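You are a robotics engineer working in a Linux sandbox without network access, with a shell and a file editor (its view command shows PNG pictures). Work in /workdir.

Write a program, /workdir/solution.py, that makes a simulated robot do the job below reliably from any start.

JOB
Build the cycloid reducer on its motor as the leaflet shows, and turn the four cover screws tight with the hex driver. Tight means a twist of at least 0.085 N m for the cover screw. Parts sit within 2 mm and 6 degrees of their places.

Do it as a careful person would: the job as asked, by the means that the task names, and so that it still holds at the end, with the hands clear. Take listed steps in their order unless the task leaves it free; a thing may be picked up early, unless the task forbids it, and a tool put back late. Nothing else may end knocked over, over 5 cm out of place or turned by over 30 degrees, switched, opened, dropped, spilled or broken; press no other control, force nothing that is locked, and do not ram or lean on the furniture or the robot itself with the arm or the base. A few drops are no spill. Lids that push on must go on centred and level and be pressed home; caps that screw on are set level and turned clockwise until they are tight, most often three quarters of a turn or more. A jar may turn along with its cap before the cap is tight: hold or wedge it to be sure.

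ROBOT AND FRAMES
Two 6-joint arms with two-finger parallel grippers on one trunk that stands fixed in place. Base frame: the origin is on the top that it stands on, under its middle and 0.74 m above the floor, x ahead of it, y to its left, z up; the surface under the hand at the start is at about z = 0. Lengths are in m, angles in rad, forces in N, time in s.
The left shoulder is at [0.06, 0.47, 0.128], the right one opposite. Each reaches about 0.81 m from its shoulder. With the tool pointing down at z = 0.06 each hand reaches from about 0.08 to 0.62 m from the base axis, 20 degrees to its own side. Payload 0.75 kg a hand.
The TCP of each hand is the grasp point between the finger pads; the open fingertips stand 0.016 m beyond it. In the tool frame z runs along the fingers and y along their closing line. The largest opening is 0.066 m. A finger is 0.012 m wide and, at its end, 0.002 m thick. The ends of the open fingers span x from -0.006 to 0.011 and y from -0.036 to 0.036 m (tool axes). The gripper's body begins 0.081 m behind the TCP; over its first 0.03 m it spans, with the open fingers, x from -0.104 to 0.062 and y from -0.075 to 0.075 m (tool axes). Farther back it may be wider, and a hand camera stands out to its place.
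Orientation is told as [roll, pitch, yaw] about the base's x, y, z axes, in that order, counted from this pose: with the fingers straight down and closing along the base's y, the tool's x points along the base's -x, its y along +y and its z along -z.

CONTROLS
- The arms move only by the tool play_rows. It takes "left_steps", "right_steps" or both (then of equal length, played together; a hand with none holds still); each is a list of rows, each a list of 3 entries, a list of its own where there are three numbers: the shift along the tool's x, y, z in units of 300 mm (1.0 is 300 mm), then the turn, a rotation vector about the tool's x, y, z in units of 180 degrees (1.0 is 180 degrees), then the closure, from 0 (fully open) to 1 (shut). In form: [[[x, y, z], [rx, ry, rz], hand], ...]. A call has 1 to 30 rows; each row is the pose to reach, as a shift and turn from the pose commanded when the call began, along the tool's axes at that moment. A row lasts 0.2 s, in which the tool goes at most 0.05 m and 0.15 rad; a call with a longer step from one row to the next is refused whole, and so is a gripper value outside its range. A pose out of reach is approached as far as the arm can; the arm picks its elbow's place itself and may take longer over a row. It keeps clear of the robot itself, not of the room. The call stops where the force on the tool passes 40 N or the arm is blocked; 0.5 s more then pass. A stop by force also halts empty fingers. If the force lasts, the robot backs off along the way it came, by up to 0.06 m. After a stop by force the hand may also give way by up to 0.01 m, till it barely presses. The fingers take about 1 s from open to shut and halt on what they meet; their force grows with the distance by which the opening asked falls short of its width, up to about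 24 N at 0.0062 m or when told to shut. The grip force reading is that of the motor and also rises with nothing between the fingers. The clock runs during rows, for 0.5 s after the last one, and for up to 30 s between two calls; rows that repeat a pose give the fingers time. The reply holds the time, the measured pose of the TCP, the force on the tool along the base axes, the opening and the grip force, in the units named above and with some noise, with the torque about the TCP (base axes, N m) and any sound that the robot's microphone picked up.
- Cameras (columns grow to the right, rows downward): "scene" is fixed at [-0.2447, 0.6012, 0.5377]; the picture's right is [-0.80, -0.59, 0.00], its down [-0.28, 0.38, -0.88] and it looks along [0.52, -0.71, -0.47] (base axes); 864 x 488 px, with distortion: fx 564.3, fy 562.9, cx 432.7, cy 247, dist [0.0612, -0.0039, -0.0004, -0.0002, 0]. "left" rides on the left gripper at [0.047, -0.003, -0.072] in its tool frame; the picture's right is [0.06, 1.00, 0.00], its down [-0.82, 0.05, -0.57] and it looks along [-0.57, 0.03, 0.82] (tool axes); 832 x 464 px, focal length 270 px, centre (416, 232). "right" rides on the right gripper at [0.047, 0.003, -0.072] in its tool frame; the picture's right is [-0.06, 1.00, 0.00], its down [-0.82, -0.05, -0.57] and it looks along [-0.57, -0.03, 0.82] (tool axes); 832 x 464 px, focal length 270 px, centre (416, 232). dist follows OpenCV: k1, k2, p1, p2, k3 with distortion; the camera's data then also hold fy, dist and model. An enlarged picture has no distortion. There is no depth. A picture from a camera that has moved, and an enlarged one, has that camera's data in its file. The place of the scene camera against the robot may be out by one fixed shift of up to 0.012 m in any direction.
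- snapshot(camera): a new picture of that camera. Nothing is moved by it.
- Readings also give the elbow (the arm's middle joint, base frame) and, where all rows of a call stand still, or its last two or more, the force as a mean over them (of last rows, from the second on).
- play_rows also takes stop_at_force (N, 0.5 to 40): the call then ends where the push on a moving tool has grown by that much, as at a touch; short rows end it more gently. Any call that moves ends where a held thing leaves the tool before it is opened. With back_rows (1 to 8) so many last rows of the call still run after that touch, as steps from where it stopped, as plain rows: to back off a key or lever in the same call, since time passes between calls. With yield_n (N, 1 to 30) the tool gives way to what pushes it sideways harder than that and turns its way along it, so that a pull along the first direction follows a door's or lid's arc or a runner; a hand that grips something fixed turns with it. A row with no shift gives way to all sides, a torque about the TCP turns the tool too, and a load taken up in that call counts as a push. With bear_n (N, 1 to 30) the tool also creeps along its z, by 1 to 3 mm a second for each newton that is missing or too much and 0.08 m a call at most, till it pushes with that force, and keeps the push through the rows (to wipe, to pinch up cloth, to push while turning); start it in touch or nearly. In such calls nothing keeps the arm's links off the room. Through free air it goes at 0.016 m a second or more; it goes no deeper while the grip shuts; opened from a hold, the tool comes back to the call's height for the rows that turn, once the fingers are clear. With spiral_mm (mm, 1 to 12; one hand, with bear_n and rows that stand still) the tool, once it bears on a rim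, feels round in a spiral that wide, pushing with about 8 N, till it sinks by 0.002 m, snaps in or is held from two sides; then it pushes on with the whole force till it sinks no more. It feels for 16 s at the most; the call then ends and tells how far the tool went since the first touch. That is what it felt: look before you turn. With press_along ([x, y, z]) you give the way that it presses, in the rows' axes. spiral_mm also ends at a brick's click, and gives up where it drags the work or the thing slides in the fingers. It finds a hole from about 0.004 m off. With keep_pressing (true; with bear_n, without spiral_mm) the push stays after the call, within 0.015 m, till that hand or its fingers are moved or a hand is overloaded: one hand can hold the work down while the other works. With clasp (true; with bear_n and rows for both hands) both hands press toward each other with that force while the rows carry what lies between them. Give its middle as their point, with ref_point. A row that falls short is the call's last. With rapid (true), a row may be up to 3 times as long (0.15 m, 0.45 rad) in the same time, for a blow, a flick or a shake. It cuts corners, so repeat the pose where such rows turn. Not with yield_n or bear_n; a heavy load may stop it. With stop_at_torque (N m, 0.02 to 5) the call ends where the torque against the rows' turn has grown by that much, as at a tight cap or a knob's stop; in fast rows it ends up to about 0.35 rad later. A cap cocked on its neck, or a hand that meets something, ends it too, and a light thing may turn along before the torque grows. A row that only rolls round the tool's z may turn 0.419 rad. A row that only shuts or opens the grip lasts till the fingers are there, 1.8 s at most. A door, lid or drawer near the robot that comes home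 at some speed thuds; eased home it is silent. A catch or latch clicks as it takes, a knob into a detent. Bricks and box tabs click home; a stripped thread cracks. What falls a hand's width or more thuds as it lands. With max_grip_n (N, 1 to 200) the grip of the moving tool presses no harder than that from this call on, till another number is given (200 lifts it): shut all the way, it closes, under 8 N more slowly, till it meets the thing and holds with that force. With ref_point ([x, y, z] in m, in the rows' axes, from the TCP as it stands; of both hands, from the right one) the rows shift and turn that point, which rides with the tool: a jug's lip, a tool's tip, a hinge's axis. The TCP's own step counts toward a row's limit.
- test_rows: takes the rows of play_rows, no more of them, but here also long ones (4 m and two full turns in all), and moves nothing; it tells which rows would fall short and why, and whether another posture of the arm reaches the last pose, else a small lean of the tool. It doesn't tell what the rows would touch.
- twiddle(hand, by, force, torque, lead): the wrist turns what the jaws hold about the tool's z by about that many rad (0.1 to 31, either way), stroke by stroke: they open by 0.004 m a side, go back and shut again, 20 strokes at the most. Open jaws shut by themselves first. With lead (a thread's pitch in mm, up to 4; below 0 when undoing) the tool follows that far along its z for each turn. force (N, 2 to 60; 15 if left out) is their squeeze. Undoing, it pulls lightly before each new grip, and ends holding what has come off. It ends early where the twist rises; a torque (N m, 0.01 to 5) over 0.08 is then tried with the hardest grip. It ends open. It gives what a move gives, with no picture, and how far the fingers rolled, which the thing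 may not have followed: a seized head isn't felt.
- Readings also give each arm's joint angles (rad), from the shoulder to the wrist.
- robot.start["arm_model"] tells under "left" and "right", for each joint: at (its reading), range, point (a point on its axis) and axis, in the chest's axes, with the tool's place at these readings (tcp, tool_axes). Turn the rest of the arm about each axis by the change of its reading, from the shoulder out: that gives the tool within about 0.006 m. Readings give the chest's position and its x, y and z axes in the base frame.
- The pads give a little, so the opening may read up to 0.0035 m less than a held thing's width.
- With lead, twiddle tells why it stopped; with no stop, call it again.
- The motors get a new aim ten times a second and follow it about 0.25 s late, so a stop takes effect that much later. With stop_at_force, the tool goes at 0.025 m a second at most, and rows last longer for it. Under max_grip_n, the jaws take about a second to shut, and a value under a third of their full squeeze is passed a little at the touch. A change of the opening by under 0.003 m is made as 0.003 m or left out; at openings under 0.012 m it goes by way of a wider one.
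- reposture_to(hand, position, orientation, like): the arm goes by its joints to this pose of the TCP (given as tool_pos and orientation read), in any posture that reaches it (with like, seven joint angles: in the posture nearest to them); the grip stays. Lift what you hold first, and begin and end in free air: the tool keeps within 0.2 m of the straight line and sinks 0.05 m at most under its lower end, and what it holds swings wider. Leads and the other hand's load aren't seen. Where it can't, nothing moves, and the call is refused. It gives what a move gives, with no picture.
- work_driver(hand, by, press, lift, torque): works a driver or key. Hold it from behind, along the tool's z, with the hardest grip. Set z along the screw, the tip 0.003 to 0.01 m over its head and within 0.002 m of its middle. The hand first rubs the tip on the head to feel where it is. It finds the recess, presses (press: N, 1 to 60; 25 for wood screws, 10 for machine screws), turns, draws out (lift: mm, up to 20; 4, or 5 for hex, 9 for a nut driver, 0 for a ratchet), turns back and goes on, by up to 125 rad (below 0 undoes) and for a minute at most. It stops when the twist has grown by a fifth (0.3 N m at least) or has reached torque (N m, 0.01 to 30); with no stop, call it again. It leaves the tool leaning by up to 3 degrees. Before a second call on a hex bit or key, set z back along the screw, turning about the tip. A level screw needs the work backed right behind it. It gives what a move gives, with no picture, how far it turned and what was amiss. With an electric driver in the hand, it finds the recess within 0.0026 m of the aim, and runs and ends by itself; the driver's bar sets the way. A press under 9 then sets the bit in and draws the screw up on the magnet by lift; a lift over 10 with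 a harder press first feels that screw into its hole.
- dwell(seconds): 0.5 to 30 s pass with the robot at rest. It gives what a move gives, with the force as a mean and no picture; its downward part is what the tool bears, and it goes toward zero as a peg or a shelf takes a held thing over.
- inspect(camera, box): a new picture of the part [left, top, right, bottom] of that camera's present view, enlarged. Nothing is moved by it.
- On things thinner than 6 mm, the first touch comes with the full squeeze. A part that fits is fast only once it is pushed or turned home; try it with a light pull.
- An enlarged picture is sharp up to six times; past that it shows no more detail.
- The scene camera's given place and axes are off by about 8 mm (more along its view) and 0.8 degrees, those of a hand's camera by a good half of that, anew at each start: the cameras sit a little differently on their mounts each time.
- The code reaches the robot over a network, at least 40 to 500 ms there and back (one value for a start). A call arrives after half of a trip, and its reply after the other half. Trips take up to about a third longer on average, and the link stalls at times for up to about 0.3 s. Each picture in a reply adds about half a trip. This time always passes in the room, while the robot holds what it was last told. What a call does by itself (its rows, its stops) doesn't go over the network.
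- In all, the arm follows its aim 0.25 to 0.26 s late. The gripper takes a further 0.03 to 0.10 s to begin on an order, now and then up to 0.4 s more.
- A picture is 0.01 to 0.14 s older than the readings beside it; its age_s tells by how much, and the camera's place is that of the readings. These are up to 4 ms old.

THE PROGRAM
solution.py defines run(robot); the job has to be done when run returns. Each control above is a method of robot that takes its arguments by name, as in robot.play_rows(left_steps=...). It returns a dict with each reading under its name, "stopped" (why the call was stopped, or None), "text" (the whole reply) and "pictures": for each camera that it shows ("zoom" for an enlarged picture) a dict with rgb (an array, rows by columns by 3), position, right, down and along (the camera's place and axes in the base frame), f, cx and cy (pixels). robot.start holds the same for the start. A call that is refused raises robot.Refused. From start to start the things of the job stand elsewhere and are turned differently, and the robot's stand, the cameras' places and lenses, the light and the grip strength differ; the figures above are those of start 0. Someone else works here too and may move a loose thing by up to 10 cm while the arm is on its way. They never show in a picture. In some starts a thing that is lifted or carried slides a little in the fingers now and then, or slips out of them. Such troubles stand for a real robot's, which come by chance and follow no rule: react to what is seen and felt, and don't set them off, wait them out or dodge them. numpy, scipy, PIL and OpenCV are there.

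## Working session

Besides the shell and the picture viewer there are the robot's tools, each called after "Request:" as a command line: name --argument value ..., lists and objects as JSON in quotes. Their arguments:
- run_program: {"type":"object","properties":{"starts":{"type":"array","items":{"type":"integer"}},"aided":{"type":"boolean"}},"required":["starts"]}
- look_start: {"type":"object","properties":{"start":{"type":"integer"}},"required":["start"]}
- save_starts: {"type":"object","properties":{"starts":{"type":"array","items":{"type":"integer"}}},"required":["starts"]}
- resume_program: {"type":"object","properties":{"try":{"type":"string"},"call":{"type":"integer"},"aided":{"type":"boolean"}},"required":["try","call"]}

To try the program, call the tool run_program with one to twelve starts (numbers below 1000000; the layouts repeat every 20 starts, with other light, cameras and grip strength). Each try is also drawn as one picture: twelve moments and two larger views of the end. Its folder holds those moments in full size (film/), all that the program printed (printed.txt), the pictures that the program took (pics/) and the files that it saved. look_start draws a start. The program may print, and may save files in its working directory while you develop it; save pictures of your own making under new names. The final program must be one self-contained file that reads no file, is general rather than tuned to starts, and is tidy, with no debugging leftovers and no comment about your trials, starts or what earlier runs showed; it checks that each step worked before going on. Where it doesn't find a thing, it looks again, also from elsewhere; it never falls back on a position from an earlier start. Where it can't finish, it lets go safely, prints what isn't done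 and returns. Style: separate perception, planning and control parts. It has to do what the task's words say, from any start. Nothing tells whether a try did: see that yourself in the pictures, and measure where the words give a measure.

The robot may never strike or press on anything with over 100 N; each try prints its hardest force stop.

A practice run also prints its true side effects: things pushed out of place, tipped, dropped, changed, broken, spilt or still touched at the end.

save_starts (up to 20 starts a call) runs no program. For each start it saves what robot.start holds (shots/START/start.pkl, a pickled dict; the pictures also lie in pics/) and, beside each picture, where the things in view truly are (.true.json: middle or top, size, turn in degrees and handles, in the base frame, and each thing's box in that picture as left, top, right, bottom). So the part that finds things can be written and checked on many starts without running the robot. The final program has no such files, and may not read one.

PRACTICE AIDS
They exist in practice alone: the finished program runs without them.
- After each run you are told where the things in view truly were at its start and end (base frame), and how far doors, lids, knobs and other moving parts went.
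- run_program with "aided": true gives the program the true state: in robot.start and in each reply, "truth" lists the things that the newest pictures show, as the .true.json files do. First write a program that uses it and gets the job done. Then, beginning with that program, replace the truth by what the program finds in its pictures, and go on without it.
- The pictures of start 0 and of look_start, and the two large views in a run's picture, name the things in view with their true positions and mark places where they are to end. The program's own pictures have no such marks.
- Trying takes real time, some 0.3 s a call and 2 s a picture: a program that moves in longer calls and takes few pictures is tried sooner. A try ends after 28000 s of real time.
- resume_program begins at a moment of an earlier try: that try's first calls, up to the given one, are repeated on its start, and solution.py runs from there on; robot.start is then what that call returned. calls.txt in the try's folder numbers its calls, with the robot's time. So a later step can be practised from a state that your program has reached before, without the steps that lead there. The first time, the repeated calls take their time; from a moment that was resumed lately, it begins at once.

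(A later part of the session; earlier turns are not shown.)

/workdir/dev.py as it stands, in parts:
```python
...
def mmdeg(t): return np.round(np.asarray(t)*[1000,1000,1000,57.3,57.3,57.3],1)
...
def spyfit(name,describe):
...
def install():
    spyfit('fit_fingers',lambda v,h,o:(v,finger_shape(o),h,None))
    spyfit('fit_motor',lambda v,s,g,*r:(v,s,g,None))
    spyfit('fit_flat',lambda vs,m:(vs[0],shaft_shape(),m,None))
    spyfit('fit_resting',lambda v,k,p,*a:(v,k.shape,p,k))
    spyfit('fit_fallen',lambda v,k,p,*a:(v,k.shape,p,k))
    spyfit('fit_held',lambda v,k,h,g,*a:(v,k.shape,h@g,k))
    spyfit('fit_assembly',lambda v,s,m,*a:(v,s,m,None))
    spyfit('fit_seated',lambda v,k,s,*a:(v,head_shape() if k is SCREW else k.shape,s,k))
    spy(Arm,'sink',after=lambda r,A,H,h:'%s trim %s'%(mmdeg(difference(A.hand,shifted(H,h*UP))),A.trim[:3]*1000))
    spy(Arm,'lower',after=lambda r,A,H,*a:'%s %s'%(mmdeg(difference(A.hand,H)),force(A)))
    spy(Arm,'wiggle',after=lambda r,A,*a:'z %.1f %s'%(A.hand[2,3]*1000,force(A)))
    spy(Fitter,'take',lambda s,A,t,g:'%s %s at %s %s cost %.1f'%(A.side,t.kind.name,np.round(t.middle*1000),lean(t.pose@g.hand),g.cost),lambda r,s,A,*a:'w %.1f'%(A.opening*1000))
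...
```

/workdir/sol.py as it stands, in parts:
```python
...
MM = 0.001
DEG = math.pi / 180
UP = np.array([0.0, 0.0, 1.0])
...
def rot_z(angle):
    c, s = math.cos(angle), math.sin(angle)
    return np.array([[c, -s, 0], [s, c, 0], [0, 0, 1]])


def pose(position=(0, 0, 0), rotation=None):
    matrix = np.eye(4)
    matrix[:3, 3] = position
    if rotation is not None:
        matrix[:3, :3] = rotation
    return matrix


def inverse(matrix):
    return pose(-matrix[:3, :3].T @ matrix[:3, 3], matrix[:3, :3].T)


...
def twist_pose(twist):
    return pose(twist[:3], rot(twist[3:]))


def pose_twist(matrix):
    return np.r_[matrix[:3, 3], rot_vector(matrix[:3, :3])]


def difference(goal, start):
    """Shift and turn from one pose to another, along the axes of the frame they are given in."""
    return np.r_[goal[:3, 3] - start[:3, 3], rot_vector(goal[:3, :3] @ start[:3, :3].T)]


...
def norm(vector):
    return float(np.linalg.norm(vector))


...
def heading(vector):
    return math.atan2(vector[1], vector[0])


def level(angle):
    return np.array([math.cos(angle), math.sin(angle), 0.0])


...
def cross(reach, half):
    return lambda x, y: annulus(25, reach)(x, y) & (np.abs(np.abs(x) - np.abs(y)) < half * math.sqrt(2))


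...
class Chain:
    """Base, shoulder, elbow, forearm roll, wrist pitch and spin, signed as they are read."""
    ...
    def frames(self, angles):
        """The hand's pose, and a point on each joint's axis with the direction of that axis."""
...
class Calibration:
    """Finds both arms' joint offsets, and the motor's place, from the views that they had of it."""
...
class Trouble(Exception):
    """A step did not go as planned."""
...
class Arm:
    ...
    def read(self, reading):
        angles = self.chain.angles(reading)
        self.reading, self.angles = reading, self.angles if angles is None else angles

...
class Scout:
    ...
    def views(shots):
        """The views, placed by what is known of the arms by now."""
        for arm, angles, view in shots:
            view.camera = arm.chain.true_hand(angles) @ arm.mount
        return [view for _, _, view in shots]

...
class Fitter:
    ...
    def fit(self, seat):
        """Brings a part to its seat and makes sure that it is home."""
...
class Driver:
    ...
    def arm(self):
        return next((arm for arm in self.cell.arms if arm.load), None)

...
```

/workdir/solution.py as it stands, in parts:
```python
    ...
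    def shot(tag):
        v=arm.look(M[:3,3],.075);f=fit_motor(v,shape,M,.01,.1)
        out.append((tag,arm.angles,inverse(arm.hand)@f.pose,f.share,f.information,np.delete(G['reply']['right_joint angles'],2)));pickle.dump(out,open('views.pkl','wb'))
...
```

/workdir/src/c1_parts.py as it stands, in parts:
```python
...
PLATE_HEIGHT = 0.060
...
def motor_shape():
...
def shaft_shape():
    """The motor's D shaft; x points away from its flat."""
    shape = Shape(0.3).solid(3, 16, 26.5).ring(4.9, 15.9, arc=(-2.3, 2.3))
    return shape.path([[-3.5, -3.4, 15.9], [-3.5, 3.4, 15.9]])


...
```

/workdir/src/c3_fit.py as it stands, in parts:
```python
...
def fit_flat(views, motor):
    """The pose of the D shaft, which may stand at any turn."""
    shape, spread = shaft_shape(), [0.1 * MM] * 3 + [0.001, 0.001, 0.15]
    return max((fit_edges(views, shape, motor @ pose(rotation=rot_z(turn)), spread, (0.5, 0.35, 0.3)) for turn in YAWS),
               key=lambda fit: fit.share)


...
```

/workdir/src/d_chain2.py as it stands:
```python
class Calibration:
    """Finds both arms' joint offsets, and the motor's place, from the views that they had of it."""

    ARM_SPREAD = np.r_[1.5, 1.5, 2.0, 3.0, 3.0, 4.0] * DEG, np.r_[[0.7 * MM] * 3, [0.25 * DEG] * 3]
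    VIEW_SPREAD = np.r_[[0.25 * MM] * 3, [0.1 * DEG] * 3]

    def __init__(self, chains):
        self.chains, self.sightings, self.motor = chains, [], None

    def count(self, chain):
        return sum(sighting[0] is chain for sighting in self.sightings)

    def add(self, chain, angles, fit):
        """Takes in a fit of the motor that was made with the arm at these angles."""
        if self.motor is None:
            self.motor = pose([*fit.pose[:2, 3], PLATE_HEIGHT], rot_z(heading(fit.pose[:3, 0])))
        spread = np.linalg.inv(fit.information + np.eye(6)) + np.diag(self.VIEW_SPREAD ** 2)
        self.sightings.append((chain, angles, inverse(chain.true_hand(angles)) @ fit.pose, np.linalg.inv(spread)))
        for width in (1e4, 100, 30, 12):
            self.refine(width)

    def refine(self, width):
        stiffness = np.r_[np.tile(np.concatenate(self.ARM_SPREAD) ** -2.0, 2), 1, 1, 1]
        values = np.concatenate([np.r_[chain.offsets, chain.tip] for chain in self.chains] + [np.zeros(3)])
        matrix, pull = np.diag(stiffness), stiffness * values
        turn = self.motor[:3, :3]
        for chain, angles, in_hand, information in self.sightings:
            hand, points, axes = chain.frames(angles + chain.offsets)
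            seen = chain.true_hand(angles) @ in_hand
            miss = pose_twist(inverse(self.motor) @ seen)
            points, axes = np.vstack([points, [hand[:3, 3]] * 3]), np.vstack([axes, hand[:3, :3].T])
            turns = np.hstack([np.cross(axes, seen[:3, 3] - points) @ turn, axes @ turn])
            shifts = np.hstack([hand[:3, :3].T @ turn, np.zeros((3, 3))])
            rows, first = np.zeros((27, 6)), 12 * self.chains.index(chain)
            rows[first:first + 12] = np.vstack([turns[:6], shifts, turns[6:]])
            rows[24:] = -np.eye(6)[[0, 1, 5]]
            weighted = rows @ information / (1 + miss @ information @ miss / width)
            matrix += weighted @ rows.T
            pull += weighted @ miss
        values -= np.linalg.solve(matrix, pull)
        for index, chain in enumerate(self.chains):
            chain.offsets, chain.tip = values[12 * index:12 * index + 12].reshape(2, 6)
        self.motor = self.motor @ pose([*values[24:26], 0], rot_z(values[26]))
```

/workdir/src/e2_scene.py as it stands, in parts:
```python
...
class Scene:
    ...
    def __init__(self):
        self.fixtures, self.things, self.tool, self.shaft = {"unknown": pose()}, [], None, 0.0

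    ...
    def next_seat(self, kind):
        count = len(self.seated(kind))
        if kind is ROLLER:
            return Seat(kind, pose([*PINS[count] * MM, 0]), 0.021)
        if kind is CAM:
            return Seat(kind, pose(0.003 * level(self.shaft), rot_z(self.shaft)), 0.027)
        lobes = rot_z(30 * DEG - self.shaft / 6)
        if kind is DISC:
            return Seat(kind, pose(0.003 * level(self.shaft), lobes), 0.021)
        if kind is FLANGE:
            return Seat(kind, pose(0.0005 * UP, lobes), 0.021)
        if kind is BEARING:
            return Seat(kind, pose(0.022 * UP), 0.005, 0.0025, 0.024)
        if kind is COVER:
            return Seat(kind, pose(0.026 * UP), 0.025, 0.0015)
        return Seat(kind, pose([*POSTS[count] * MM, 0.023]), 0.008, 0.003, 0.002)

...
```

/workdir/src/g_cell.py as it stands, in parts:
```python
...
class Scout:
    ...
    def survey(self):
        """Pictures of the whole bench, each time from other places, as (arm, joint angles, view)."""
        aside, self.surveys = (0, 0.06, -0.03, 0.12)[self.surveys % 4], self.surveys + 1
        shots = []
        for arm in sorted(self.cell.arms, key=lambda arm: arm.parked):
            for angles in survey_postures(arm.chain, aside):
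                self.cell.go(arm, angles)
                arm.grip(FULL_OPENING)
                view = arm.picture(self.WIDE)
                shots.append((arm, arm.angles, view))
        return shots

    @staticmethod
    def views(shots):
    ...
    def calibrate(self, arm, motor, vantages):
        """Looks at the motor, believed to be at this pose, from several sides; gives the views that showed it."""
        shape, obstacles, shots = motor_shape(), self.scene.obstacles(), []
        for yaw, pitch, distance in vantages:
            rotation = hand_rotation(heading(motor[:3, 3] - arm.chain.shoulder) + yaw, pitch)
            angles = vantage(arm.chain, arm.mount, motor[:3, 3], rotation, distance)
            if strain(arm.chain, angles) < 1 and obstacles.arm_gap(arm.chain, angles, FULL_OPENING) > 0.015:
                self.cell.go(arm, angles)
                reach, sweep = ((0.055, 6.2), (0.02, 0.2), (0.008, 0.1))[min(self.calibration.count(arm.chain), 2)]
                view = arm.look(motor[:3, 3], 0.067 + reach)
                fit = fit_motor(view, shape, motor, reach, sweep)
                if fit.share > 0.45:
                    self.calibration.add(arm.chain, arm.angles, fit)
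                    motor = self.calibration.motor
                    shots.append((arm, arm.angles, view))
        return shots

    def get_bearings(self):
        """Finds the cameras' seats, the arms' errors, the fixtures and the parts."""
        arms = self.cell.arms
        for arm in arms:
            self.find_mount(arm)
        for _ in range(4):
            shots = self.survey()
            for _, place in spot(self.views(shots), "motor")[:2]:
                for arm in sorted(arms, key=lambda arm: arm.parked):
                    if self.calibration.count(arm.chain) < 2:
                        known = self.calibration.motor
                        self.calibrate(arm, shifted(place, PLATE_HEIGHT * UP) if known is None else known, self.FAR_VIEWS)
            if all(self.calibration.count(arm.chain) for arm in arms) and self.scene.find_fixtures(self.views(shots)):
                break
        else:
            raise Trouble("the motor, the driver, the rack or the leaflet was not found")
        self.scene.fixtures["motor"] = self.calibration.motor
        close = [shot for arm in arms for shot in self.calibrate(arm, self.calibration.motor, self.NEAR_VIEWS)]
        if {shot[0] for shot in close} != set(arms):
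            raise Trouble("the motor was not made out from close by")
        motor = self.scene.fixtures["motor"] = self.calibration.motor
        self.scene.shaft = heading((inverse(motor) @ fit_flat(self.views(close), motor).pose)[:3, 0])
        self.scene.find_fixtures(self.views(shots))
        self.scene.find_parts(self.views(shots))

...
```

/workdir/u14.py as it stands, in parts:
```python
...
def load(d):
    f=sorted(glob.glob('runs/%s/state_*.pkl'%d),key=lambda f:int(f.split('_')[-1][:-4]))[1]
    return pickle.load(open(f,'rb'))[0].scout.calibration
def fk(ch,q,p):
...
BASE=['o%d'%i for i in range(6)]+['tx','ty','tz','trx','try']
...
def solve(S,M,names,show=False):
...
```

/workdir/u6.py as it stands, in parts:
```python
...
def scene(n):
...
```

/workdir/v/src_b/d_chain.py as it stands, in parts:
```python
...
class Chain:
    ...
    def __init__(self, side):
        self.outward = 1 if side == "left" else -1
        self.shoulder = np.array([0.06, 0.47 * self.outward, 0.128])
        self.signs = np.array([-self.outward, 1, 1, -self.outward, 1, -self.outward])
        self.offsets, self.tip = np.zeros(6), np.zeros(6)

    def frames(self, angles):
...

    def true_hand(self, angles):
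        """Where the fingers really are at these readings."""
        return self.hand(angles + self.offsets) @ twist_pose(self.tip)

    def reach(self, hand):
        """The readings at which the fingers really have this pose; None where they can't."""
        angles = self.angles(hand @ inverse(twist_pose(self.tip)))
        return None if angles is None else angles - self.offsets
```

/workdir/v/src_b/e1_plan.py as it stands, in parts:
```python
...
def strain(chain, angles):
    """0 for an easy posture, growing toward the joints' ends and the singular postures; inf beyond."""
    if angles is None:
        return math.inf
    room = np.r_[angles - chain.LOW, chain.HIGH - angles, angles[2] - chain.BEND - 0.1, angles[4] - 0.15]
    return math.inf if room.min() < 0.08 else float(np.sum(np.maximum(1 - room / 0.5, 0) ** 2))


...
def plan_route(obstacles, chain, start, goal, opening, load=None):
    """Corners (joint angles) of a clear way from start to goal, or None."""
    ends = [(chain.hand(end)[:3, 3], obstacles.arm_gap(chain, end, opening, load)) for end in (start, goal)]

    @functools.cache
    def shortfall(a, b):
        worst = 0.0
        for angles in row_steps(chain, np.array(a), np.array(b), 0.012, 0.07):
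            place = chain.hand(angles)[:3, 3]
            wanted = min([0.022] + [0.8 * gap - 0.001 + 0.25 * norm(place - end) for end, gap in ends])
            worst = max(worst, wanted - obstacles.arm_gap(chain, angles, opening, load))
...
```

Request:
resume_program --try "040_start5" --call 76 --aided true

```text
start 5: the program ran to its end; ended at 326 s after 111 calls; force stops 0; side effects: none; picture: runs/041_start5/film.png
truly, at the start (base frame, m): ring roller middle [0.321, 0.233, 0.008], turned 16.0 degrees; ring roller middle [0.159, 0.034, 0.008], turned -74.0 degrees; ring roller middle [0.414, 0.276, 0.008], turned -128.0 degrees; ring roller middle [0.094, 0.27, 0.008], turned -47.0 degrees; ring roller middle [0.526, 0.3, 0.008], turned -159.0 degrees; ring roller middle [0.37, -0.173, 0.008], turned -106.0 degrees; ring roller middle [0.187, 0.229, 0.008], turned -39.0 degrees; eccentric cam middle [0.475, -0.112, 0.009], turned 21.0 degrees; cycloid disc middle [0.306, 0.147, 0.009], turned -134.0 degrees; output flange middle [0.419, 0.125, 0.025], turned 80.0 degrees; output bearing middle [0.404, -0.263, 0.006], turned 171.0 degrees; reducer cover middle [0.505, -0.452, 0.01], turned -21.0 degrees; cover screw middle [0.157, -0.08, 0.004], turned -146.0 degrees; cover screw middle [0.416, -0.169, 0.004], turned -49.0 degrees; cover screw middle [0.258, 0.056, 0.004], turned 34.0 degrees; cover screw middle [0.236, -0.1, 0.004], turned -67.0 degrees
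truly, at the end (base frame, m): ring roller middle [0.321, 0.233, 0.008], turned 16.0 degrees; ring roller middle [0.159, 0.034, 0.008], turned -74.0 degrees; ring roller middle [0.414, 0.276, 0.008], turned -128.0 degrees; ring roller middle [0.094, 0.27, 0.008], turned -47.0 degrees; ring roller middle [0.526, 0.3, 0.008], turned -159.0 degrees; ring roller middle [0.37, -0.173, 0.008], turned -106.0 degrees; ring roller middle [0.187, 0.229, 0.008], turned -39.0 degrees; eccentric cam middle [0.475, -0.112, 0.009], turned 21.0 degrees; cycloid disc middle [0.306, 0.147, 0.009], turned -134.0 degrees; output flange middle [0.419, 0.125, 0.025], turned 80.0 degrees; output bearing middle [0.404, -0.263, 0.006], turned 171.0 degrees; reducer cover middle [0.505, -0.452, 0.01], turned -21.0 degrees; cover screw middle [0.157, -0.08, 0.004], turned -146.0 degrees; cover screw middle [0.416, -0.169, 0.004], turned -49.0 degrees; cover screw middle [0.258, 0.056, 0.004], turned 34.0 degrees; cover screw middle [0.236, -0.1, 0.004], turned -67.0 degrees
calls 187 sim 325 real 194 troubles 0
```

```bash
cd /workdir && cat > u17.py <<'EOF'
from u14 import *
out=pickle.load(open('runs/041_start5/views.pkl','rb'));ch=Chain('right');M=pose([.37,-.03,.06],rot_z(-math.pi/2))
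S=[(ch,q,h,np.linalg.inv(np.linalg.inv(I+np.eye(6))+np.diag(Calibration.VIEW_SPREAD**2))) for t,q,h,s,I,qr in out]
names=list(BASE)+['bx','by','bz']
good=[s for s in S if s[1][2]>.8]
def res(x,S):
    p=dict(zip(names,x));r=[x/.1]
    for ch,q,h,I in S: r.append(np.linalg.cholesky(I).T@pose_twist(inverse(M)@fk(ch,q,p)@h))
    return np.concatenate(r)
s=least_squares(res,np.zeros(len(names)),args=(good,),method='lm');p=dict(zip(names,s.x));print(2*s.cost,len(good),s.x/DEG)
for (t,q,h,sh,I,qr) in out:
    d=difference(fk(ch,q,p)@h,M);R=rot_z(heading(M[:3,3]-ch.shoulder))
    print('%-6s'%t,np.round(q/DEG,1),np.round((qr-q)/DEG,1),'%.2f'%sh,mmdeg(np.r_[d[:3]@R,d[3:]@R]))
EOF
python3 u17.py | cut -c1-200
```

```text
139.6322319423349 26 [-1.22 -0.02 -0.43  3.43 -3.74  1.4   0.03  0.16  0.02 -0.33 -0.16 -4.27 -0.72  0.29]
first  [ 54.7  48.2  25.2  -3.2 111.2  90.2] [-0.   0.  -0.   0.1 -0.  -0. ] 0.80 [-2.1 -4.6  0.9 -0.1 -0.3 -0.6]
dwell  [ 54.7  48.2  25.2  -3.2 111.2  90.2] [ 0.   0.1 -0.1  0.1  0.1 -0. ] 0.80 [-2.2 -4.6  0.9 -0.2 -0.3 -0.7]
j0-1   [ 55.   47.9  25.7  -3.2 111.1  90.3] [-0.   0.4 -0.6  0.1  0.3 -0.1] 0.84 [-2.4 -4.3  0.8 -0.1 -0.4 -0.6]
j0+1   [ 54.6  48.   24.8  -3.4 111.4  90.2] [-0.1  0.2 -0.3  0.1  0.2 -0.1] 0.85 [-2.6 -4.9  0.9 -0.2 -0.3 -0.7]
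j3-1   [ 54.8  48.1  25.5  -3.3 111.   90.5] [-0.1  0.1 -0.5 -0.2  0.3 -0.1] 0.85 [-2.1 -4.1  0.5 -0.1 -0.3 -0.6]
j3+1   [ 54.8  48.   26.3  -3.2 110.5  90.3] [-0.1  0.2 -0.5  0.3  0.2 -0.1] 0.84 [-2.  -3.9  0.6 -0.1 -0.3 -0.5]
j4-1   [ 54.8  48.   25.1  -3.2 111.1  90.4] [-0.1  0.2 -0.7  0.   0.2 -0.1] 0.77 [-2.4 -4.2  0.5 -0.2 -0.4 -0.6]
j4+1   [ 54.9  48.3  26.   -3.4 110.6  90.4] [-0.1  0.1 -0.5  0.1  0.3 -0.1] 0.83 [-1.9 -3.8  0.5 -0.1 -0.3 -0.5]
j5-1   [ 54.8  48.2  25.2  -3.3 111.2  90.4] [-0.1  0.2 -0.3  0.1  0.1 -0.2] 0.82 [-2.3 -4.3  0.7 -0.1 -0.3 -0.6]
j5+1   [ 54.9  48.2  25.8  -3.3 110.9  90.4] [-0.1  0.2 -0.4  0.1  0.1 -0.1] 0.86 [-1.9 -3.8  0.6 -0.1 -0.4 -0.5]
first  [ 55.1  48.   30.   -3.9 106.5  -1.2] [ 0.  -0.1  0.2  0.   0.   0. ] 0.80 [-0.3 -1.7  0.2 -0.2  0.1 -0.1]
dwell  [ 55.1  47.9  30.   -3.9 106.5  -1.2] [ 0.1 -0.2  0.4  0.  -0.1  0. ] 0.82 [-0.3 -1.7  0.2 -0.2  0.1 -0.1]
j0-1   [ 55.2  47.8  29.7  -3.9 106.6  -1.5] [ 0.1 -0.   0.2  0.1  0.1 -0. ] 0.81 [-0.5 -2.   0.  -0.2  0.1 -0.1]
j0+1   [ 54.5  48.   29.3  -3.9 106.9  -1.5] [-0.  -0.2  0.5 -0.  -0.1  0. ] 0.82 [-0.5 -1.9  0.5 -0.2  0.1 -0.1]
j3-1   [ 54.9  47.7  29.4  -3.8 106.9  -1.5] [ 0.  -0.1  0.1  0.   0.1  0. ] 0.81 [-0.8 -1.9  0.3 -0.2  0.1 -0.2]
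j3+1   [ 54.8  47.8  29.   -3.8 107.1  -1.4] [-0.1 -0.2  0.4  0.3 -0.   0. ] 0.82 [-0.8 -2.3  0.5 -0.2  0.1 -0.2]
j4-1   [ 54.8  47.7  28.9  -3.9 107.1  -1.5] [-0.  -0.1  0.2  0.   0.1 -0. ] 0.84 [-1.1 -2.3  0.4 -0.1  0.1 -0.2]
j4+1   [ 54.8  47.9  29.2  -3.9 107.2  -1.5] [ 0.1 -0.2  0.5  0.1  0.1  0. ] 0.80 [-0.6 -2.4  0.4 -0.1  0.1 -0.2]
j5-1   [ 54.8  47.7  29.4  -3.8 106.9  -1.3] [ 0.  -0.1  0.2  0.   0.1  0. ] 0.82 [-0.8 -2.3  0.3 -0.1  0.1 -0.2]
j5+1   [ 54.8  47.9  28.2  -4.  107.7  -1.6] [ 0.1 -0.1  0.2  0.1 -0.1 -0. ] 0.81 [-1.2 -2.7  0.5 -0.1  0.1 -0.3]
first  [55.  10.2 95.3 -4.  50.2 -0.6] [ 0.   0.1 -0.  -0.   0.2  0. ] 0.84 [-0.2 -0.3  0.1 -0.   0.  -0. ]
dwell  [55.  10.2 95.4 -4.  50.2 -0.6] [0.  0.  0.  0.  0.1 0. ] 0.87 [-0.2 -0.2  0.  -0.   0.  -0. ]
j0-1   [55.3 10.2 95.5 -4.2 50.1 -0.4] [ 0.1 -0.1 -0.   0.1  0.1 -0.1] 0.88 [-0.  -0.2  0.  -0.   0.1 -0.1]
j0+1   [55.  10.1 95.5 -4.1 50.  -0.8] [ 0. -0.  0. -0.  0. -0.] 0.86 [-0.1 -0.1  0.3 -0.   0.1 -0.1]
j3-1   [55.1 10.1 95.4 -4.2 50.2 -0.4] [ 0.1 -0.   0.1 -0.1  0.1  0. ] 0.88 [-0.  -0.3  0.2 -0.   0.1 -0. ]
j3+1   [55.  10.1 95.4 -4.1 50.2 -0.6] [ 0.1 -0.   0.1  0.1  0.1  0. ] 0.87 [-0.  -0.4  0.3 -0.   0.1 -0.1]
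j4-1   [55.  10.1 95.5 -4.  49.8 -0.8] [ 0.1  0.   0.  -0.   0.1 -0. ] 0.86 [-0.1 -0.4  0.1 -0.   0.1 -0.1]
j4+1   [55.  10.1 95.5 -3.7 50.3 -1.2] [ 0.   0.   0.   0.1  0.2 -0. ] 0.86 [ 0.2  0.   0.2 -0.  -0.  -0.1]
j5-1   [54.9 10.  95.5 -3.9 50.  -1.2] [-0.  -0.   0.   0.1  0.  -0. ] 0.87 [-0.2 -0.1  0.2 -0.   0.1 -0.1]
j5+1   [54.9 10.  95.5 -4.  50.1 -0.6] [-0.  -0.   0.   0.1  0.1 -0. ] 0.86 [-0.  -0.1  0.1 -0.   0.  -0.1]
rand   [ 43.5  38.9  43.4  15.5  99.9 -85.4] [-0.1 -0.4  0.5 -0.1 -0.2 -0.1] 0.74 [ 0.1  0.2  0.3 -0.2  0.2  0.2]
rand   [ 54.6  50.6  21.4  -3.5 113.   37.5] [-0.  -0.   0.   0.1 -0.  -0.1] 0.88 [-4.1 -6.4  1.1 -0.1 -0.2 -1. ]
rand   [ 59.8   7.2 101.7 -17.3  44.1  22.3] [ 0.  -0.  -0.   0.1  0.1 -0.2] 0.87 [-0.  -0.5  0.  -0.1 -0.  -0.1]
rand   [ 71.8  32.9  54.6 -29.8  94.4  82.7] [-0.1 -0.   0.1  0.2  0.  -0. ] 0.86 [ 0.6  0.2 -0.3 -0.1 -0.2  0.1]
rand   [ 64.3  27.6  55.7 -16.6  93.5  57.9] [-0.1  0.1 -0.1  0.1  0.1 -0.1] 0.86 [ 0.3  0.1 -0.2 -0.1 -0.1  0. ]
rand   [ 75.1  19.   77.9 -34.6  78.7  76. ] [-0.1  0.1 -0.2  0.2  0.1 -0.2] 0.77 [-0.2  0.1 -0.4 -0.1 -0.1 -0. ]
rand   [ 53.2   3.2 105.    0.5  42.3  -8.8] [ 0.  -0.   0.1  0.   0.1 -0. ] 0.83 [ 0.1 -0.2  0.2 -0.   0.  -0. ]
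rand   [ 48.9  39.5  34.1   4.6 106.9 -68.6] [-0.1 -0.4  0.7 -0.1 -0.2 -0.1] 0.82 [ 0.3 -0.6  0.4 -0.3  0.2  0.2]
rand   [ 46.5   9.   90.7  11.1  61.9 -36.2] [ 0.  -0.1  0.  -0.   0.1  0.1] 0.79 [ 0.1  0.  -0.3 -0.   0.1 -0. ]
rand   [54.8 20.8 69.  -3.6 80.6 -3.6] [-0.  -0.1  0.2  0.1  0.  -0. ] 0.82 [ 0.   0.2  0.2 -0.1  0.1  0. ]
rand   [ 35.7  30.4  60.5  26.8  90.2 -87. ] [ 0.  -0.3  0.4 -0.1 -0.  -0.1] 0.82 [-0.3  0.2  0.6 -0.2  0.1  0.1]
rand   [ 77.7  34.8  55.8 -39.3  95.6  91.9] [-0.1 -0.1  0.   0.2  0.  -0.1] 0.79 [ 0.4  0.2 -0.6 -0.2 -0.2  0.1]
rand   [ 77.3  20.1  85.1 -44.7  72.6  86.1] [-0.1  0.  -0.1  0.2 -0.  -0.3] 0.80 [-0.1  0.2 -0.7 -0.1 -0.2 -0. ]
rand   [ 59.8  41.9  30.4 -10.4 109.1  67. ] [-0.   0.1 -0.4  0.   0.2 -0.1] 0.83 [ 1.  -0.7  0.4 -0.3 -0.2  0.2]
rand   [ 54.7  46.5  31.4  -3.8 106.6  56.8] [ 0.   0.1 -0.  -0.1  0.  -0. ] 0.85 [ 0.3 -1.1  0.5 -0.2 -0.2  0.1]
rand   [ 32.1  40.2  47.7  33.5 100.4 -96.7] [-0.  -0.3  0.5 -0.2 -0.1 -0. ] 0.72 [-0.2  0.3  0.8 -0.1  0.1  0.2]
rand   [ 66.2  38.5  45.4 -24.1  98.1  85.2] [-0.1  0.  -0.2  0.1  0.  -0.1] 0.85 [ 0.5  0.  -0.3 -0.2 -0.3  0.1]
rand   [ 40.5  19.   83.5  25.4  67.  -69.2] [ 0.  -0.1  0.2 -0.1  0.  -0. ] 0.73 [-0.   0.3  0.1 -0.1  0.1  0.1]
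rand   [ 59.1  48.8  24.4 -11.2 111.7  90.6] [-0.1  0.2 -0.4  0.1  0.2 -0.1] 0.85 [-2.  -4.6  0.9 -0.2 -0.4 -0.6]
rand   [ 52.   37.9  43.7   1.3  98.6 -55.1] [ 0.1 -0.3  0.6 -0.  -0.1 -0. ] 0.82 [ 0.2 -0.3 -0.4 -0.1  0.2  0.1]
rand   [ 58.9  30.8  60.2 -11.7  84.6  39.7] [-0.   0.1 -0.1  0.1  0.1 -0.1] 0.86 [-0.1  0.1 -0.4 -0.1 -0.1  0. ]
rand   [ 39.1  19.2  85.   29.3  66.2 -73.9] [ 0.  -0.1  0.2 -0.   0.  -0. ] 0.74 [ 0.   0.5 -0.  -0.1  0.1  0.1]
rand   [56.1 35.  48.4 -5.6 95.3 17.8] [ 0.1 -0.  -0.   0.   0.1 -0. ] 0.76 [ 0.1 -0.  -0.  -0.2 -0.   0. ]
rand   [ 60.5  23.8  70.7 -14.1  76.5  37. ] [-0.  -0.   0.   0.1  0.1 -0.1] 0.82 [-0.   0.1 -0.3 -0.1 -0.1 -0. ]
rand   [ 70.1  53.1  24.7 -33.5 112.2  95.1] [-0.1  0.1 -0.   0.1 -0.  -0.2] 0.88 [ 1.4 -1.4  0.5 -0.4 -0.3  0.2]
```

```bash
cd /workdir && cat > u18.py <<'EOF'
from u14 import *
out=pickle.load(open('runs/041_start5/views.pkl','rb'));ch=Chain('right');M=pose([.37,-.03,.06],rot_z(-math.pi/2))
S=[(ch,q,h,np.linalg.inv(np.linalg.inv(I+np.eye(6))+np.diag(Calibration.VIEW_SPREAD**2))) for t,q,h,s,I,qr in out if t in('rand','first')]
S+=[s for s in load('040_start5').sightings if s[0].outward<0]
def jac(ch,q):
    hand,points,axes=ch.frames(q);return np.hstack([np.cross(axes,-points),axes]).T
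def model(kind,q,x):
    o,tip,th,cl=x[:6],np.r_[x[6:9]*.2,x[9:11],0],x[11],.2+x[12]
    if kind=='rigid': return pose(rotation=rot_z(th))@ch.hand(q+o)@twist_pose(tip)
    at=q if 'read' in kind else q+o
    d=np.linalg.solve(jac(ch,at),[0,0,0,0,0,1.])*th
    if 'max' in kind: d*=min(1,cl/(np.abs(d).max()+1e-12))
    if 'norm' in kind: d*=min(1,cl/(norm(d)+1e-12))
    return ch.hand(q+o+d)@twist_pose(tip)
for kind in ('rigid','read','read max','read norm','off max','off norm'):
    def res(x): return np.concatenate([x/.1]+[np.linalg.cholesky(I).T@pose_twist(inverse(M)@model(kind,q,x)@h) for _,q,h,I in S])
    x=np.zeros(13);x[11]=-.03
    s=least_squares(res,x,method='lm');print(kind,round(2*s.cost),len(S),s.x/DEG)
    if kind=='read max':
        for _,q,h,I in S: 
            if q[2]<.8: print(np.round(q/DEG),mmdeg(difference(model(kind,q,s.x)@h,M)))
EOF
python3 u18.py | cut -c1-200
```

```text
rigid 2786 38 [ 0.55 -0.19 -0.37  3.51 -3.65  1.38  0.23  0.19  0.05 -0.18 -0.15 -1.71  0.  ]
read 3320 38 [ 0.32 -0.55  0.16  3.5  -3.75  1.55  0.33  0.32 -0.05 -0.09 -0.25 -1.2   0.  ]
read max 584 38 [ 0.57 -0.12 -0.55  3.41 -3.62  1.3   0.06  0.16  0.04 -0.25 -0.19 -1.85 -2.41]
[ 55.  48.  25.  -3. 111.  90.] [ 1.4 -0.6  0.5  0.2 -0.2 -0.2]
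[ 55.  48.  30.  -4. 106.  -1.] [ 0.1  0.1 -0.1 -0.1 -0.1  0.1]
[ 44.  39.  43.  15. 100. -85.] [-0.3 -0.2  0.  -0.2 -0.2  0.1]
[ 55.  51.  21.  -3. 113.  38.] [ 2.1 -1.2  0.7  0.2 -0.1 -0.2]
[ 49.  40.  34.   5. 107. -69.] [-0.3  0.  -0.  -0.2 -0.1  0.1]
[ 60.  42.  30. -10. 109.  67.] [-0.8 -0.3 -0.3  0.  -0.2  0. ]
[ 55.  46.  31.  -4. 107.  57.] [-0.2  0.2  0.1  0.  -0.2  0.1]
[ 66.  38.  45. -24.  98.  85.] [-0.6  0.  -0.4  0.  -0.2 -0.1]
[ 59.  49.  24. -11. 112.  91.] [ 1.1 -0.8  0.4  0.2 -0.2 -0.1]
[ 52.  38.  44.   1.  99. -55.] [-0.1 -0.3 -0.4 -0.1 -0.  -0. ]
[ 70.  53.  25. -34. 112.  95.] [-0.3  0.5 -0.5  0.1 -0.2  0.1]
[ 55.  48.  26.  -4. 110. -93.] [ 1.3  0.1  0.1 -0.2 -0.1  0. ]
[ 55.  48.  30.  -4. 107.  -1.] [ 0.3  0.3 -0.1 -0.1 -0.1  0. ]
[ 55.  48.  24.  -3. 112.  90.] [ 1.4 -1.   0.4  0.2 -0.2 -0.2]
read norm 586 38 [ 0.57 -0.12 -0.55  3.41 -3.63  1.3   0.06  0.16  0.04 -0.25 -0.19 -1.85 -0.28]
off max 737 38 [ 0.58 -0.08 -0.52  3.49 -3.63  1.42  0.07  0.1  -0.09 -0.24 -0.13 -1.86 -2.27]
off norm 742 38 [ 0.58 -0.08 -0.52  3.49 -3.63  1.42  0.07  0.1  -0.09 -0.24 -0.13 -1.86 -0.13]
```

```bash
cd /workdir && cat >> u18.py <<'EOF'
print('---')
def model2(kind,q,x):
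    o,tip,th,cl=x[:6],np.r_[x[6:9]*.2,x[9:11],0],x[11],x[12]
    hand,points,axes=ch.frames(q)
    J=np.hstack([np.cross(axes,hand[:3,3]-points),axes]).T;e=th*np.r_[np.cross(UP,hand[:3,3]),UP]
    if kind=='dls':
        W=np.diag([1,1,1,.3,.3,.3]);J=W@J;e=W@e;d=J.T@np.linalg.solve(J@J.T+(.01+cl*.1)**2*np.eye(6),e)
    else:
        d=np.linalg.solve(J,e);m=np.abs(d).max()+1e-9;c=.16+cl
        s={'clip':min(1,c/m),'tanh':math.tanh(m/c)*c/m,'sq':min(1,c/m)**2}[kind.split()[0]]
        if 'rigid' in kind: return pose(rotation=rot_z(th*s))@ch.hand(q+o)@twist_pose(tip)
        d*=s
    return ch.hand(q+o+d)@twist_pose(tip)
for kind in ('dls','clip rigid','tanh rigid','sq rigid','tanh','sq'):
    def res(x): return np.concatenate([x/.1]+[np.linalg.cholesky(I).T@pose_twist(inverse(M)@model2(kind,q,x)@h) for _,q,h,I in S])
    x=np.zeros(13);x[11]=-.03
    s=least_squares(res,x,method='lm');print(kind,round(2*s.cost),len(S),s.x/DEG)
    if kind in ('sq rigid','clip rigid'):
        for _,q,h,I in S: 
            if q[2]<.6: print(np.round(q/DEG),mmdeg(difference(model2(kind,q,s.x)@h,M)))
EOF
python3 u18.py | sed -n '/---/,$p' | cut -c1-200
```

```text
---
dls 2461 38 [ 0.59 -0.23 -0.44  3.45 -3.72  1.21  0.19  0.19  0.26 -0.22 -0.2  -1.84  7.03]
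clip rigid 941 38 [ 0.67  0.1  -0.84  3.46 -3.47  1.3   0.09  0.07  0.08 -0.3  -0.13 -2.07  1.83]
[ 55.  48.  25.  -3. 111.  90.] [ 1.6 -0.4  0.5  0.2 -0.3 -0. ]
[ 55.  48.  30.  -4. 106.  -1.] [ 0.6 -0.3 -0.1 -0.2 -0.1  0.1]
[ 55.  51.  21.  -3. 113.  38.] [ 2.5 -0.8  0.7  0.1 -0.1  0. ]
[ 49.  40.  34.   5. 107. -69.] [ 0.3 -0.3  0.1 -0.3 -0.2  0.2]
[ 60.  42.  30. -10. 109.  67.] [-0.1 -0.1  0.  -0.  -0.3  0.1]
[ 55.  46.  31.  -4. 107.  57.] [ 0.  -0.3  0.2  0.  -0.3  0.1]
[ 59.  49.  24. -11. 112.  91.] [ 1.6 -0.6  0.5  0.2 -0.3 -0. ]
[ 70.  53.  25. -34. 112.  95.] [ 0.6  0.7 -0.1  0.  -0.4  0.2]
[ 55.  48.  26.  -4. 110. -93.] [ 2.1  0.4  0.1 -0.3 -0.2  0.2]
[ 55.  48.  30.  -4. 107.  -1.] [ 0.9 -0.1 -0.1 -0.2 -0.1  0.1]
[ 55.  48.  24.  -3. 112.  90.] [ 1.6 -0.7  0.4  0.2 -0.3 -0.1]
tanh rigid 1322 38 [ 0.68  0.17 -1.02  3.44 -3.38  1.25  0.14  0.13  0.15 -0.33 -0.12 -2.21  5.58]
sq rigid 1031 38 [ 0.65  0.06 -0.74  3.46 -3.5   1.34  0.08  0.07  0.01 -0.28 -0.14 -1.98  3.74]
[ 55.  48.  25.  -3. 111.  90.] [ 1.7 -0.4  0.6  0.2 -0.2 -0. ]
[ 55.  48.  30.  -4. 106.  -1.] [ 0.7 -1.5 -0.  -0.2 -0.1 -0.1]
[ 55.  51.  21.  -3. 113.  38.] [ 2.8  0.9  0.8  0.1 -0.1  0.3]
[ 49.  40.  34.   5. 107. -69.] [ 0.3 -0.   0.2 -0.3 -0.2  0.2]
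[ 60.  42.  30. -10. 109.  67.] [-0.   0.   0.1 -0.1 -0.3  0.1]
[ 55.  46.  31.  -4. 107.  57.] [ 0.1 -0.7  0.3 -0.  -0.2  0. ]
[ 59.  49.  24. -11. 112.  91.] [ 1.6 -0.8  0.6  0.1 -0.3 -0.1]
[ 70.  53.  25. -34. 112.  95.] [ 0.6  0.   0.1 -0.  -0.4  0.1]
[ 55.  48.  26.  -4. 110. -93.] [ 2.1  0.   0.2 -0.3 -0.1  0.1]
[ 55.  48.  30.  -4. 107.  -1.] [ 0.9 -1.6  0.  -0.2 -0.1 -0.1]
[ 55.  48.  24.  -3. 112.  90.] [ 1.8 -0.1  0.5  0.1 -0.2  0. ]
tanh 902 38 [ 0.58 -0.01 -0.77  3.38 -3.52  1.24  0.11  0.24  0.09 -0.3  -0.18 -2.04  2.07]
sq 906 38 [ 0.52 -0.18 -0.4   3.41 -3.62  1.41  0.08  0.15 -0.05 -0.22 -0.22 -1.68  0.76]
```

```bash
cd /workdir && python3 - <<'EOF'
import re
def sub(f,a,b,n=1):
    s=open(f).read();assert a in s,(f,a);open(f,'w').write(s.replace(a,b) if n==0 else s.replace(a,b,n))
f='src/d_chain.py'
sub(f,"        self.offsets, self.tip = np.zeros(6), np.zeros(6)\n","        self.swivel, self.offsets, self.tip = 0.0, np.zeros(6), np.zeros(6)\n")
sub(f,'''    def true_hand(self, angles):
        """Where the fingers really are at these readings."""
        return self.hand(angles + self.offsets) @ twist_pose(self.tip)
''','''    def true_frames(self, angles):
        """The frames as they really are at these readings: the arm is off by a swivel about the trunk,
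        by an offset in each joint and by a twist at the fingertips."""
        hand, points, axes = self.frames(angles + self.offsets)
        swivel = rot_z(self.swivel)
        return pose(rotation=swivel) @ hand @ twist_pose(self.tip), points @ swivel.T, axes @ swivel.T

    def true_hand(self, angles):
        return self.true_frames(angles)[0]
''')
sub(f,"self.angles(hand @ inverse(twist_pose(self.tip)))","self.angles(pose(rotation=rot_z(-self.swivel)) @ hand @ inverse(twist_pose(self.tip)))")
open('src/d_chain2.py','w').write('''class Calibration:
    """Finds both arms' errors, and the motor's place, from the views that they had of it."""

    ARM_SPREAD = np.r_[np.array([1.5, 1.0, 1.0, 1.0, 3.0, 3.0, 3.0]) * DEG, [0.7 * MM] * 3, [0.25 * DEG] * 3]
    VIEW_SPREAD = np.r_[[0.25 * MM] * 3, [0.1 * DEG] * 3]

    def __init__(self, chains):
        self.chains, self.sightings, self.motor = chains, [], None

    def count(self, chain):
        return sum(sighting[0] is chain for sighting in self.sightings)

    def add(self, chain, angles, fit):
        """Takes in a fit of the motor that was made with the arm at these angles."""
        if self.motor is None:
            self.motor = pose([*fit.pose[:2, 3], PLATE_HEIGHT], rot_z(heading(fit.pose[:3, 0])))
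        spread = np.linalg.inv(fit.information + np.eye(6)) + np.diag(self.VIEW_SPREAD ** 2)
        self.sightings.append((chain, angles, inverse(chain.true_hand(angles)) @ fit.pose, np.linalg.inv(spread)))
        for width in (1e4, 100, 30, 12):
            self.refine(width)

    def refine(self, width):
        """One step of least squares, in which views that miss by much more than width count for little."""
        stiffness = np.r_[np.tile(self.ARM_SPREAD ** -2.0, 2), 1, 1, 1]
        values = np.concatenate([np.r_[c.swivel, c.offsets, c.tip] for c in self.chains] + [np.zeros(3)])
        matrix, pull = np.diag(stiffness), stiffness * values
        turn = self.motor[:3, :3]
        for chain, angles, in_hand, information in self.sightings:
            hand, points, axes = chain.true_frames(angles)
            seen = hand @ in_hand
            miss = pose_twist(inverse(self.motor) @ seen)
            points, axes = np.vstack([0 * UP, points, [hand[:3, 3]] * 3]), np.vstack([UP, axes, hand[:3, :3].T])
            turns = np.hstack([np.cross(axes, seen[:3, 3] - points) @ turn, axes @ turn])
            shifts = np.hstack([hand[:3, :3].T @ turn, np.zeros((3, 3))])
            rows, first = np.zeros((29, 6)), 13 * self.chains.index(chain)
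            rows[first:first + 13] = np.vstack([turns[:7], shifts, turns[7:]])
            rows[26:] = -np.eye(6)[[0, 1, 5]]
            weighted = rows @ information / (1 + miss @ information @ miss / width)
            matrix += weighted @ rows.T
            pull += weighted @ miss
        values -= np.linalg.solve(matrix, pull)
        for chain, errors in zip(self.chains, values[:26].reshape(2, 13)):
            chain.swivel, chain.offsets, chain.tip = errors[0], errors[1:7], errors[7:]
        self.motor = self.motor @ pose([*values[26:28], 0], rot_z(values[28]))


''')
f='src/e1_plan.py'
sub(f,"chain.frames(angles + chain.offsets)","chain.true_frames(angles)")
sub(f,'''    room = np.r_[angles - chain.LOW, chain.HIGH - angles, angles[2] - chain.BEND - 0.1, angles[4] - 0.15]
    return math.inf if room.min() < 0.08 else float(np.sum(np.maximum(1 - room / 0.5, 0) ** 2))''','''    room = np.r_[angles - chain.LOW, chain.HIGH - angles, angles[4] - 0.15, [angles[2] - chain.BEND - 0.22] * 2]
    return math.inf if room.min() < 0.08 else float(np.sum(np.maximum(1 - room / 0.5, 0) ** 2))''')
sub(f,'''    ends = [(chain.hand(end)[:3, 3]''','''    ends = [(chain.hand(end)[:3, 3]''')
f='src/g_cell.py'
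sub(f,"strain(arm.chain, angles) < 1 and","strain(arm.chain, angles) < 0.5 and")
sub(f,'''        close = [shot for arm in arms for shot in self.calibrate(arm, self.calibration.motor, self.NEAR_VIEWS)]
        if {shot[0] for shot in close} != set(arms):
            raise Trouble("the motor was not made out from close by")
        motor = self.scene.fixtures["motor"] = self.calibration.motor
        self.scene.shaft = heading((inverse(motor) @ fit_flat(self.views(close), motor).pose)[:3, 0])
''','''        if not all([self.calibrate(arm, self.calibration.motor, self.NEAR_VIEWS) for arm in arms]):
            raise Trouble("the motor was not made out from close by")
        self.scene.fixtures["motor"] = self.calibration.motor
''')
sub(f,'''gives the views that showed it."""
        shape, obstacles, shots = motor_shape(), self.scene.obstacles(), []''','''tells how often it was made out."""
        shape, obstacles, before = motor_shape(), self.scene.obstacles(), self.calibration.count(arm.chain)''')
sub(f,'''                    shots.append((arm, arm.angles, view))
        return shots

    def get''','''        return self.calibration.count(arm.chain) - before

    def get''')
f='src/e2_scene.py'
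sub(f,"self.fixtures, self.things, self.tool, self.shaft = {\"unknown\": pose()}, [], None, 0.0","self.fixtures, self.things, self.tool = {\"unknown\": pose()}, [], None")
sub(f,'''pose(0.003 * level(self.shaft), rot_z(self.shaft)), 0.027)
        lobes = rot_z(30 * DEG - self.shaft / 6)
''','''pose([0.003, 0, 0]), 0.027)
''')
sub(f,"pose(0.003 * level(self.shaft), lobes)","pose([0.003, 0, 0], rot_z(30 * DEG))")
sub(f,"pose(0.0005 * UP, lobes)","pose(0.0005 * UP, rot_z(30 * DEG))")
s=open('src/c3_fit.py').read();s=re.sub(r'def fit_flat.*?\n\n\n','',s,flags=re.S,count=1);open('src/c3_fit.py','w').write(s)
s=open('src/c1_parts.py').read();s=re.sub(r'def shaft_shape.*?\n\n\n','',s,flags=re.S,count=1);open('src/c1_parts.py','w').write(s)
sub('dev.py',"    spyfit('fit_flat',lambda vs,m:(vs[0],shaft_shape(),m,None))\n","")
EOF
python3 build.py
cat u6.py | head -40; python3 montage.py v/m.png 2 0.9 runs/040_start5/fits/034*.jpg runs/040_start0/fits/*assembly*.jpg
```

```text
from u2 import *
class FA:
    def __init__(s,side): s.side=side;s.chain=Chain(side)
def scene(n):
    import os
    f='v/scene%d.pkl'%n
    if os.path.exists(f):
        fx,th,M=pickle.load(open(f,'rb'));S=Scene();S.fixtures=fx;K={k.name:k for k in PARTS+[DRIVER]};S.things=[Thing(K[k],p,s) for k,p,s in th];return S,M
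    V,T,M=load(n);S=Scene();S.find_fixtures(V,['rack','leaflet']);S.fixtures['motor']=M;S.find_parts(V);e=[]
    for k in PARTS:
        tr=[t for kk,t in T if kk==k.name]
        if len(S.loose(k))!=k.count: print(n,'MISSING',k.name)
        for t in S.loose(k):
            u=min(tr,key=lambda u:norm(t.middle-u['centre']));e.append(norm(t.middle-u['centre']))
            if k in(CAM,DISC,FLANGE): t.pose=pose(t.pose[:3,3],rot_z((u['yaw']+(0 if k is CAM else 30))*DEG))
    print(n,'max err %.1f'%(max(e)*1000),np.round(S.fixtures['rack'][:2,3]-M[:2,3],4))
    pickle.dump((S.fixtures,[(t.kind.name,t.pose,t.seated) for t in S.things],M),open(f,'wb'));return S,M
def seats(M):
    return [(ROLLER,M@pose([*p*MM,0]),.021) for p in PINS]+[(CAM,M@pose([.003,0,0]),.027),(DISC,M@pose([.003,0,0],rot_z(30*DEG)),.021),(FLANGE,M@pose([0,0,.0005],rot_z(30*DEG)),.021),(BEARING,M@pose([0,0,.045]),.006),(COVER,M@pose([0,0,.026]),.025)]+[(SCREW,M@pose([*p*MM,.025]),.008) for p in POSTS]
if __name__=='__main__':
  arms=[FA('left'),FA('right')]
  for n in map(int,sys.argv[1:]):
    S,M=scene(n);o=[];t0=time.time()
    for k,seat,entry in seats(M):
        t=min(S.loose(k),key=lambda t:norm(t.middle-seat[:3,3]));s=''
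        for leg in range(3):
            p,final=Planner(S,arms,t,[]).plan(seat,entry+.018)
            if not p.arm: s+='FAIL(%.2f,%.2f)'%tuple(t.middle[:2]);break
            s+='%s%.1f%s'%(p.arm.side[0],p.cost,'' if final else '>' if p.grasp.width==k.width else '>>');t.pose=p.target
            if final: break
        t.pose=seat if k is not BEARING else shifted(seat,-.023*UP);t.seated=True;o.append(s if k is ROLLER else k.name[:2]+':'+s)
    print(n,*o,'%.0fs'%(time.time()-t0),flush=True)
```

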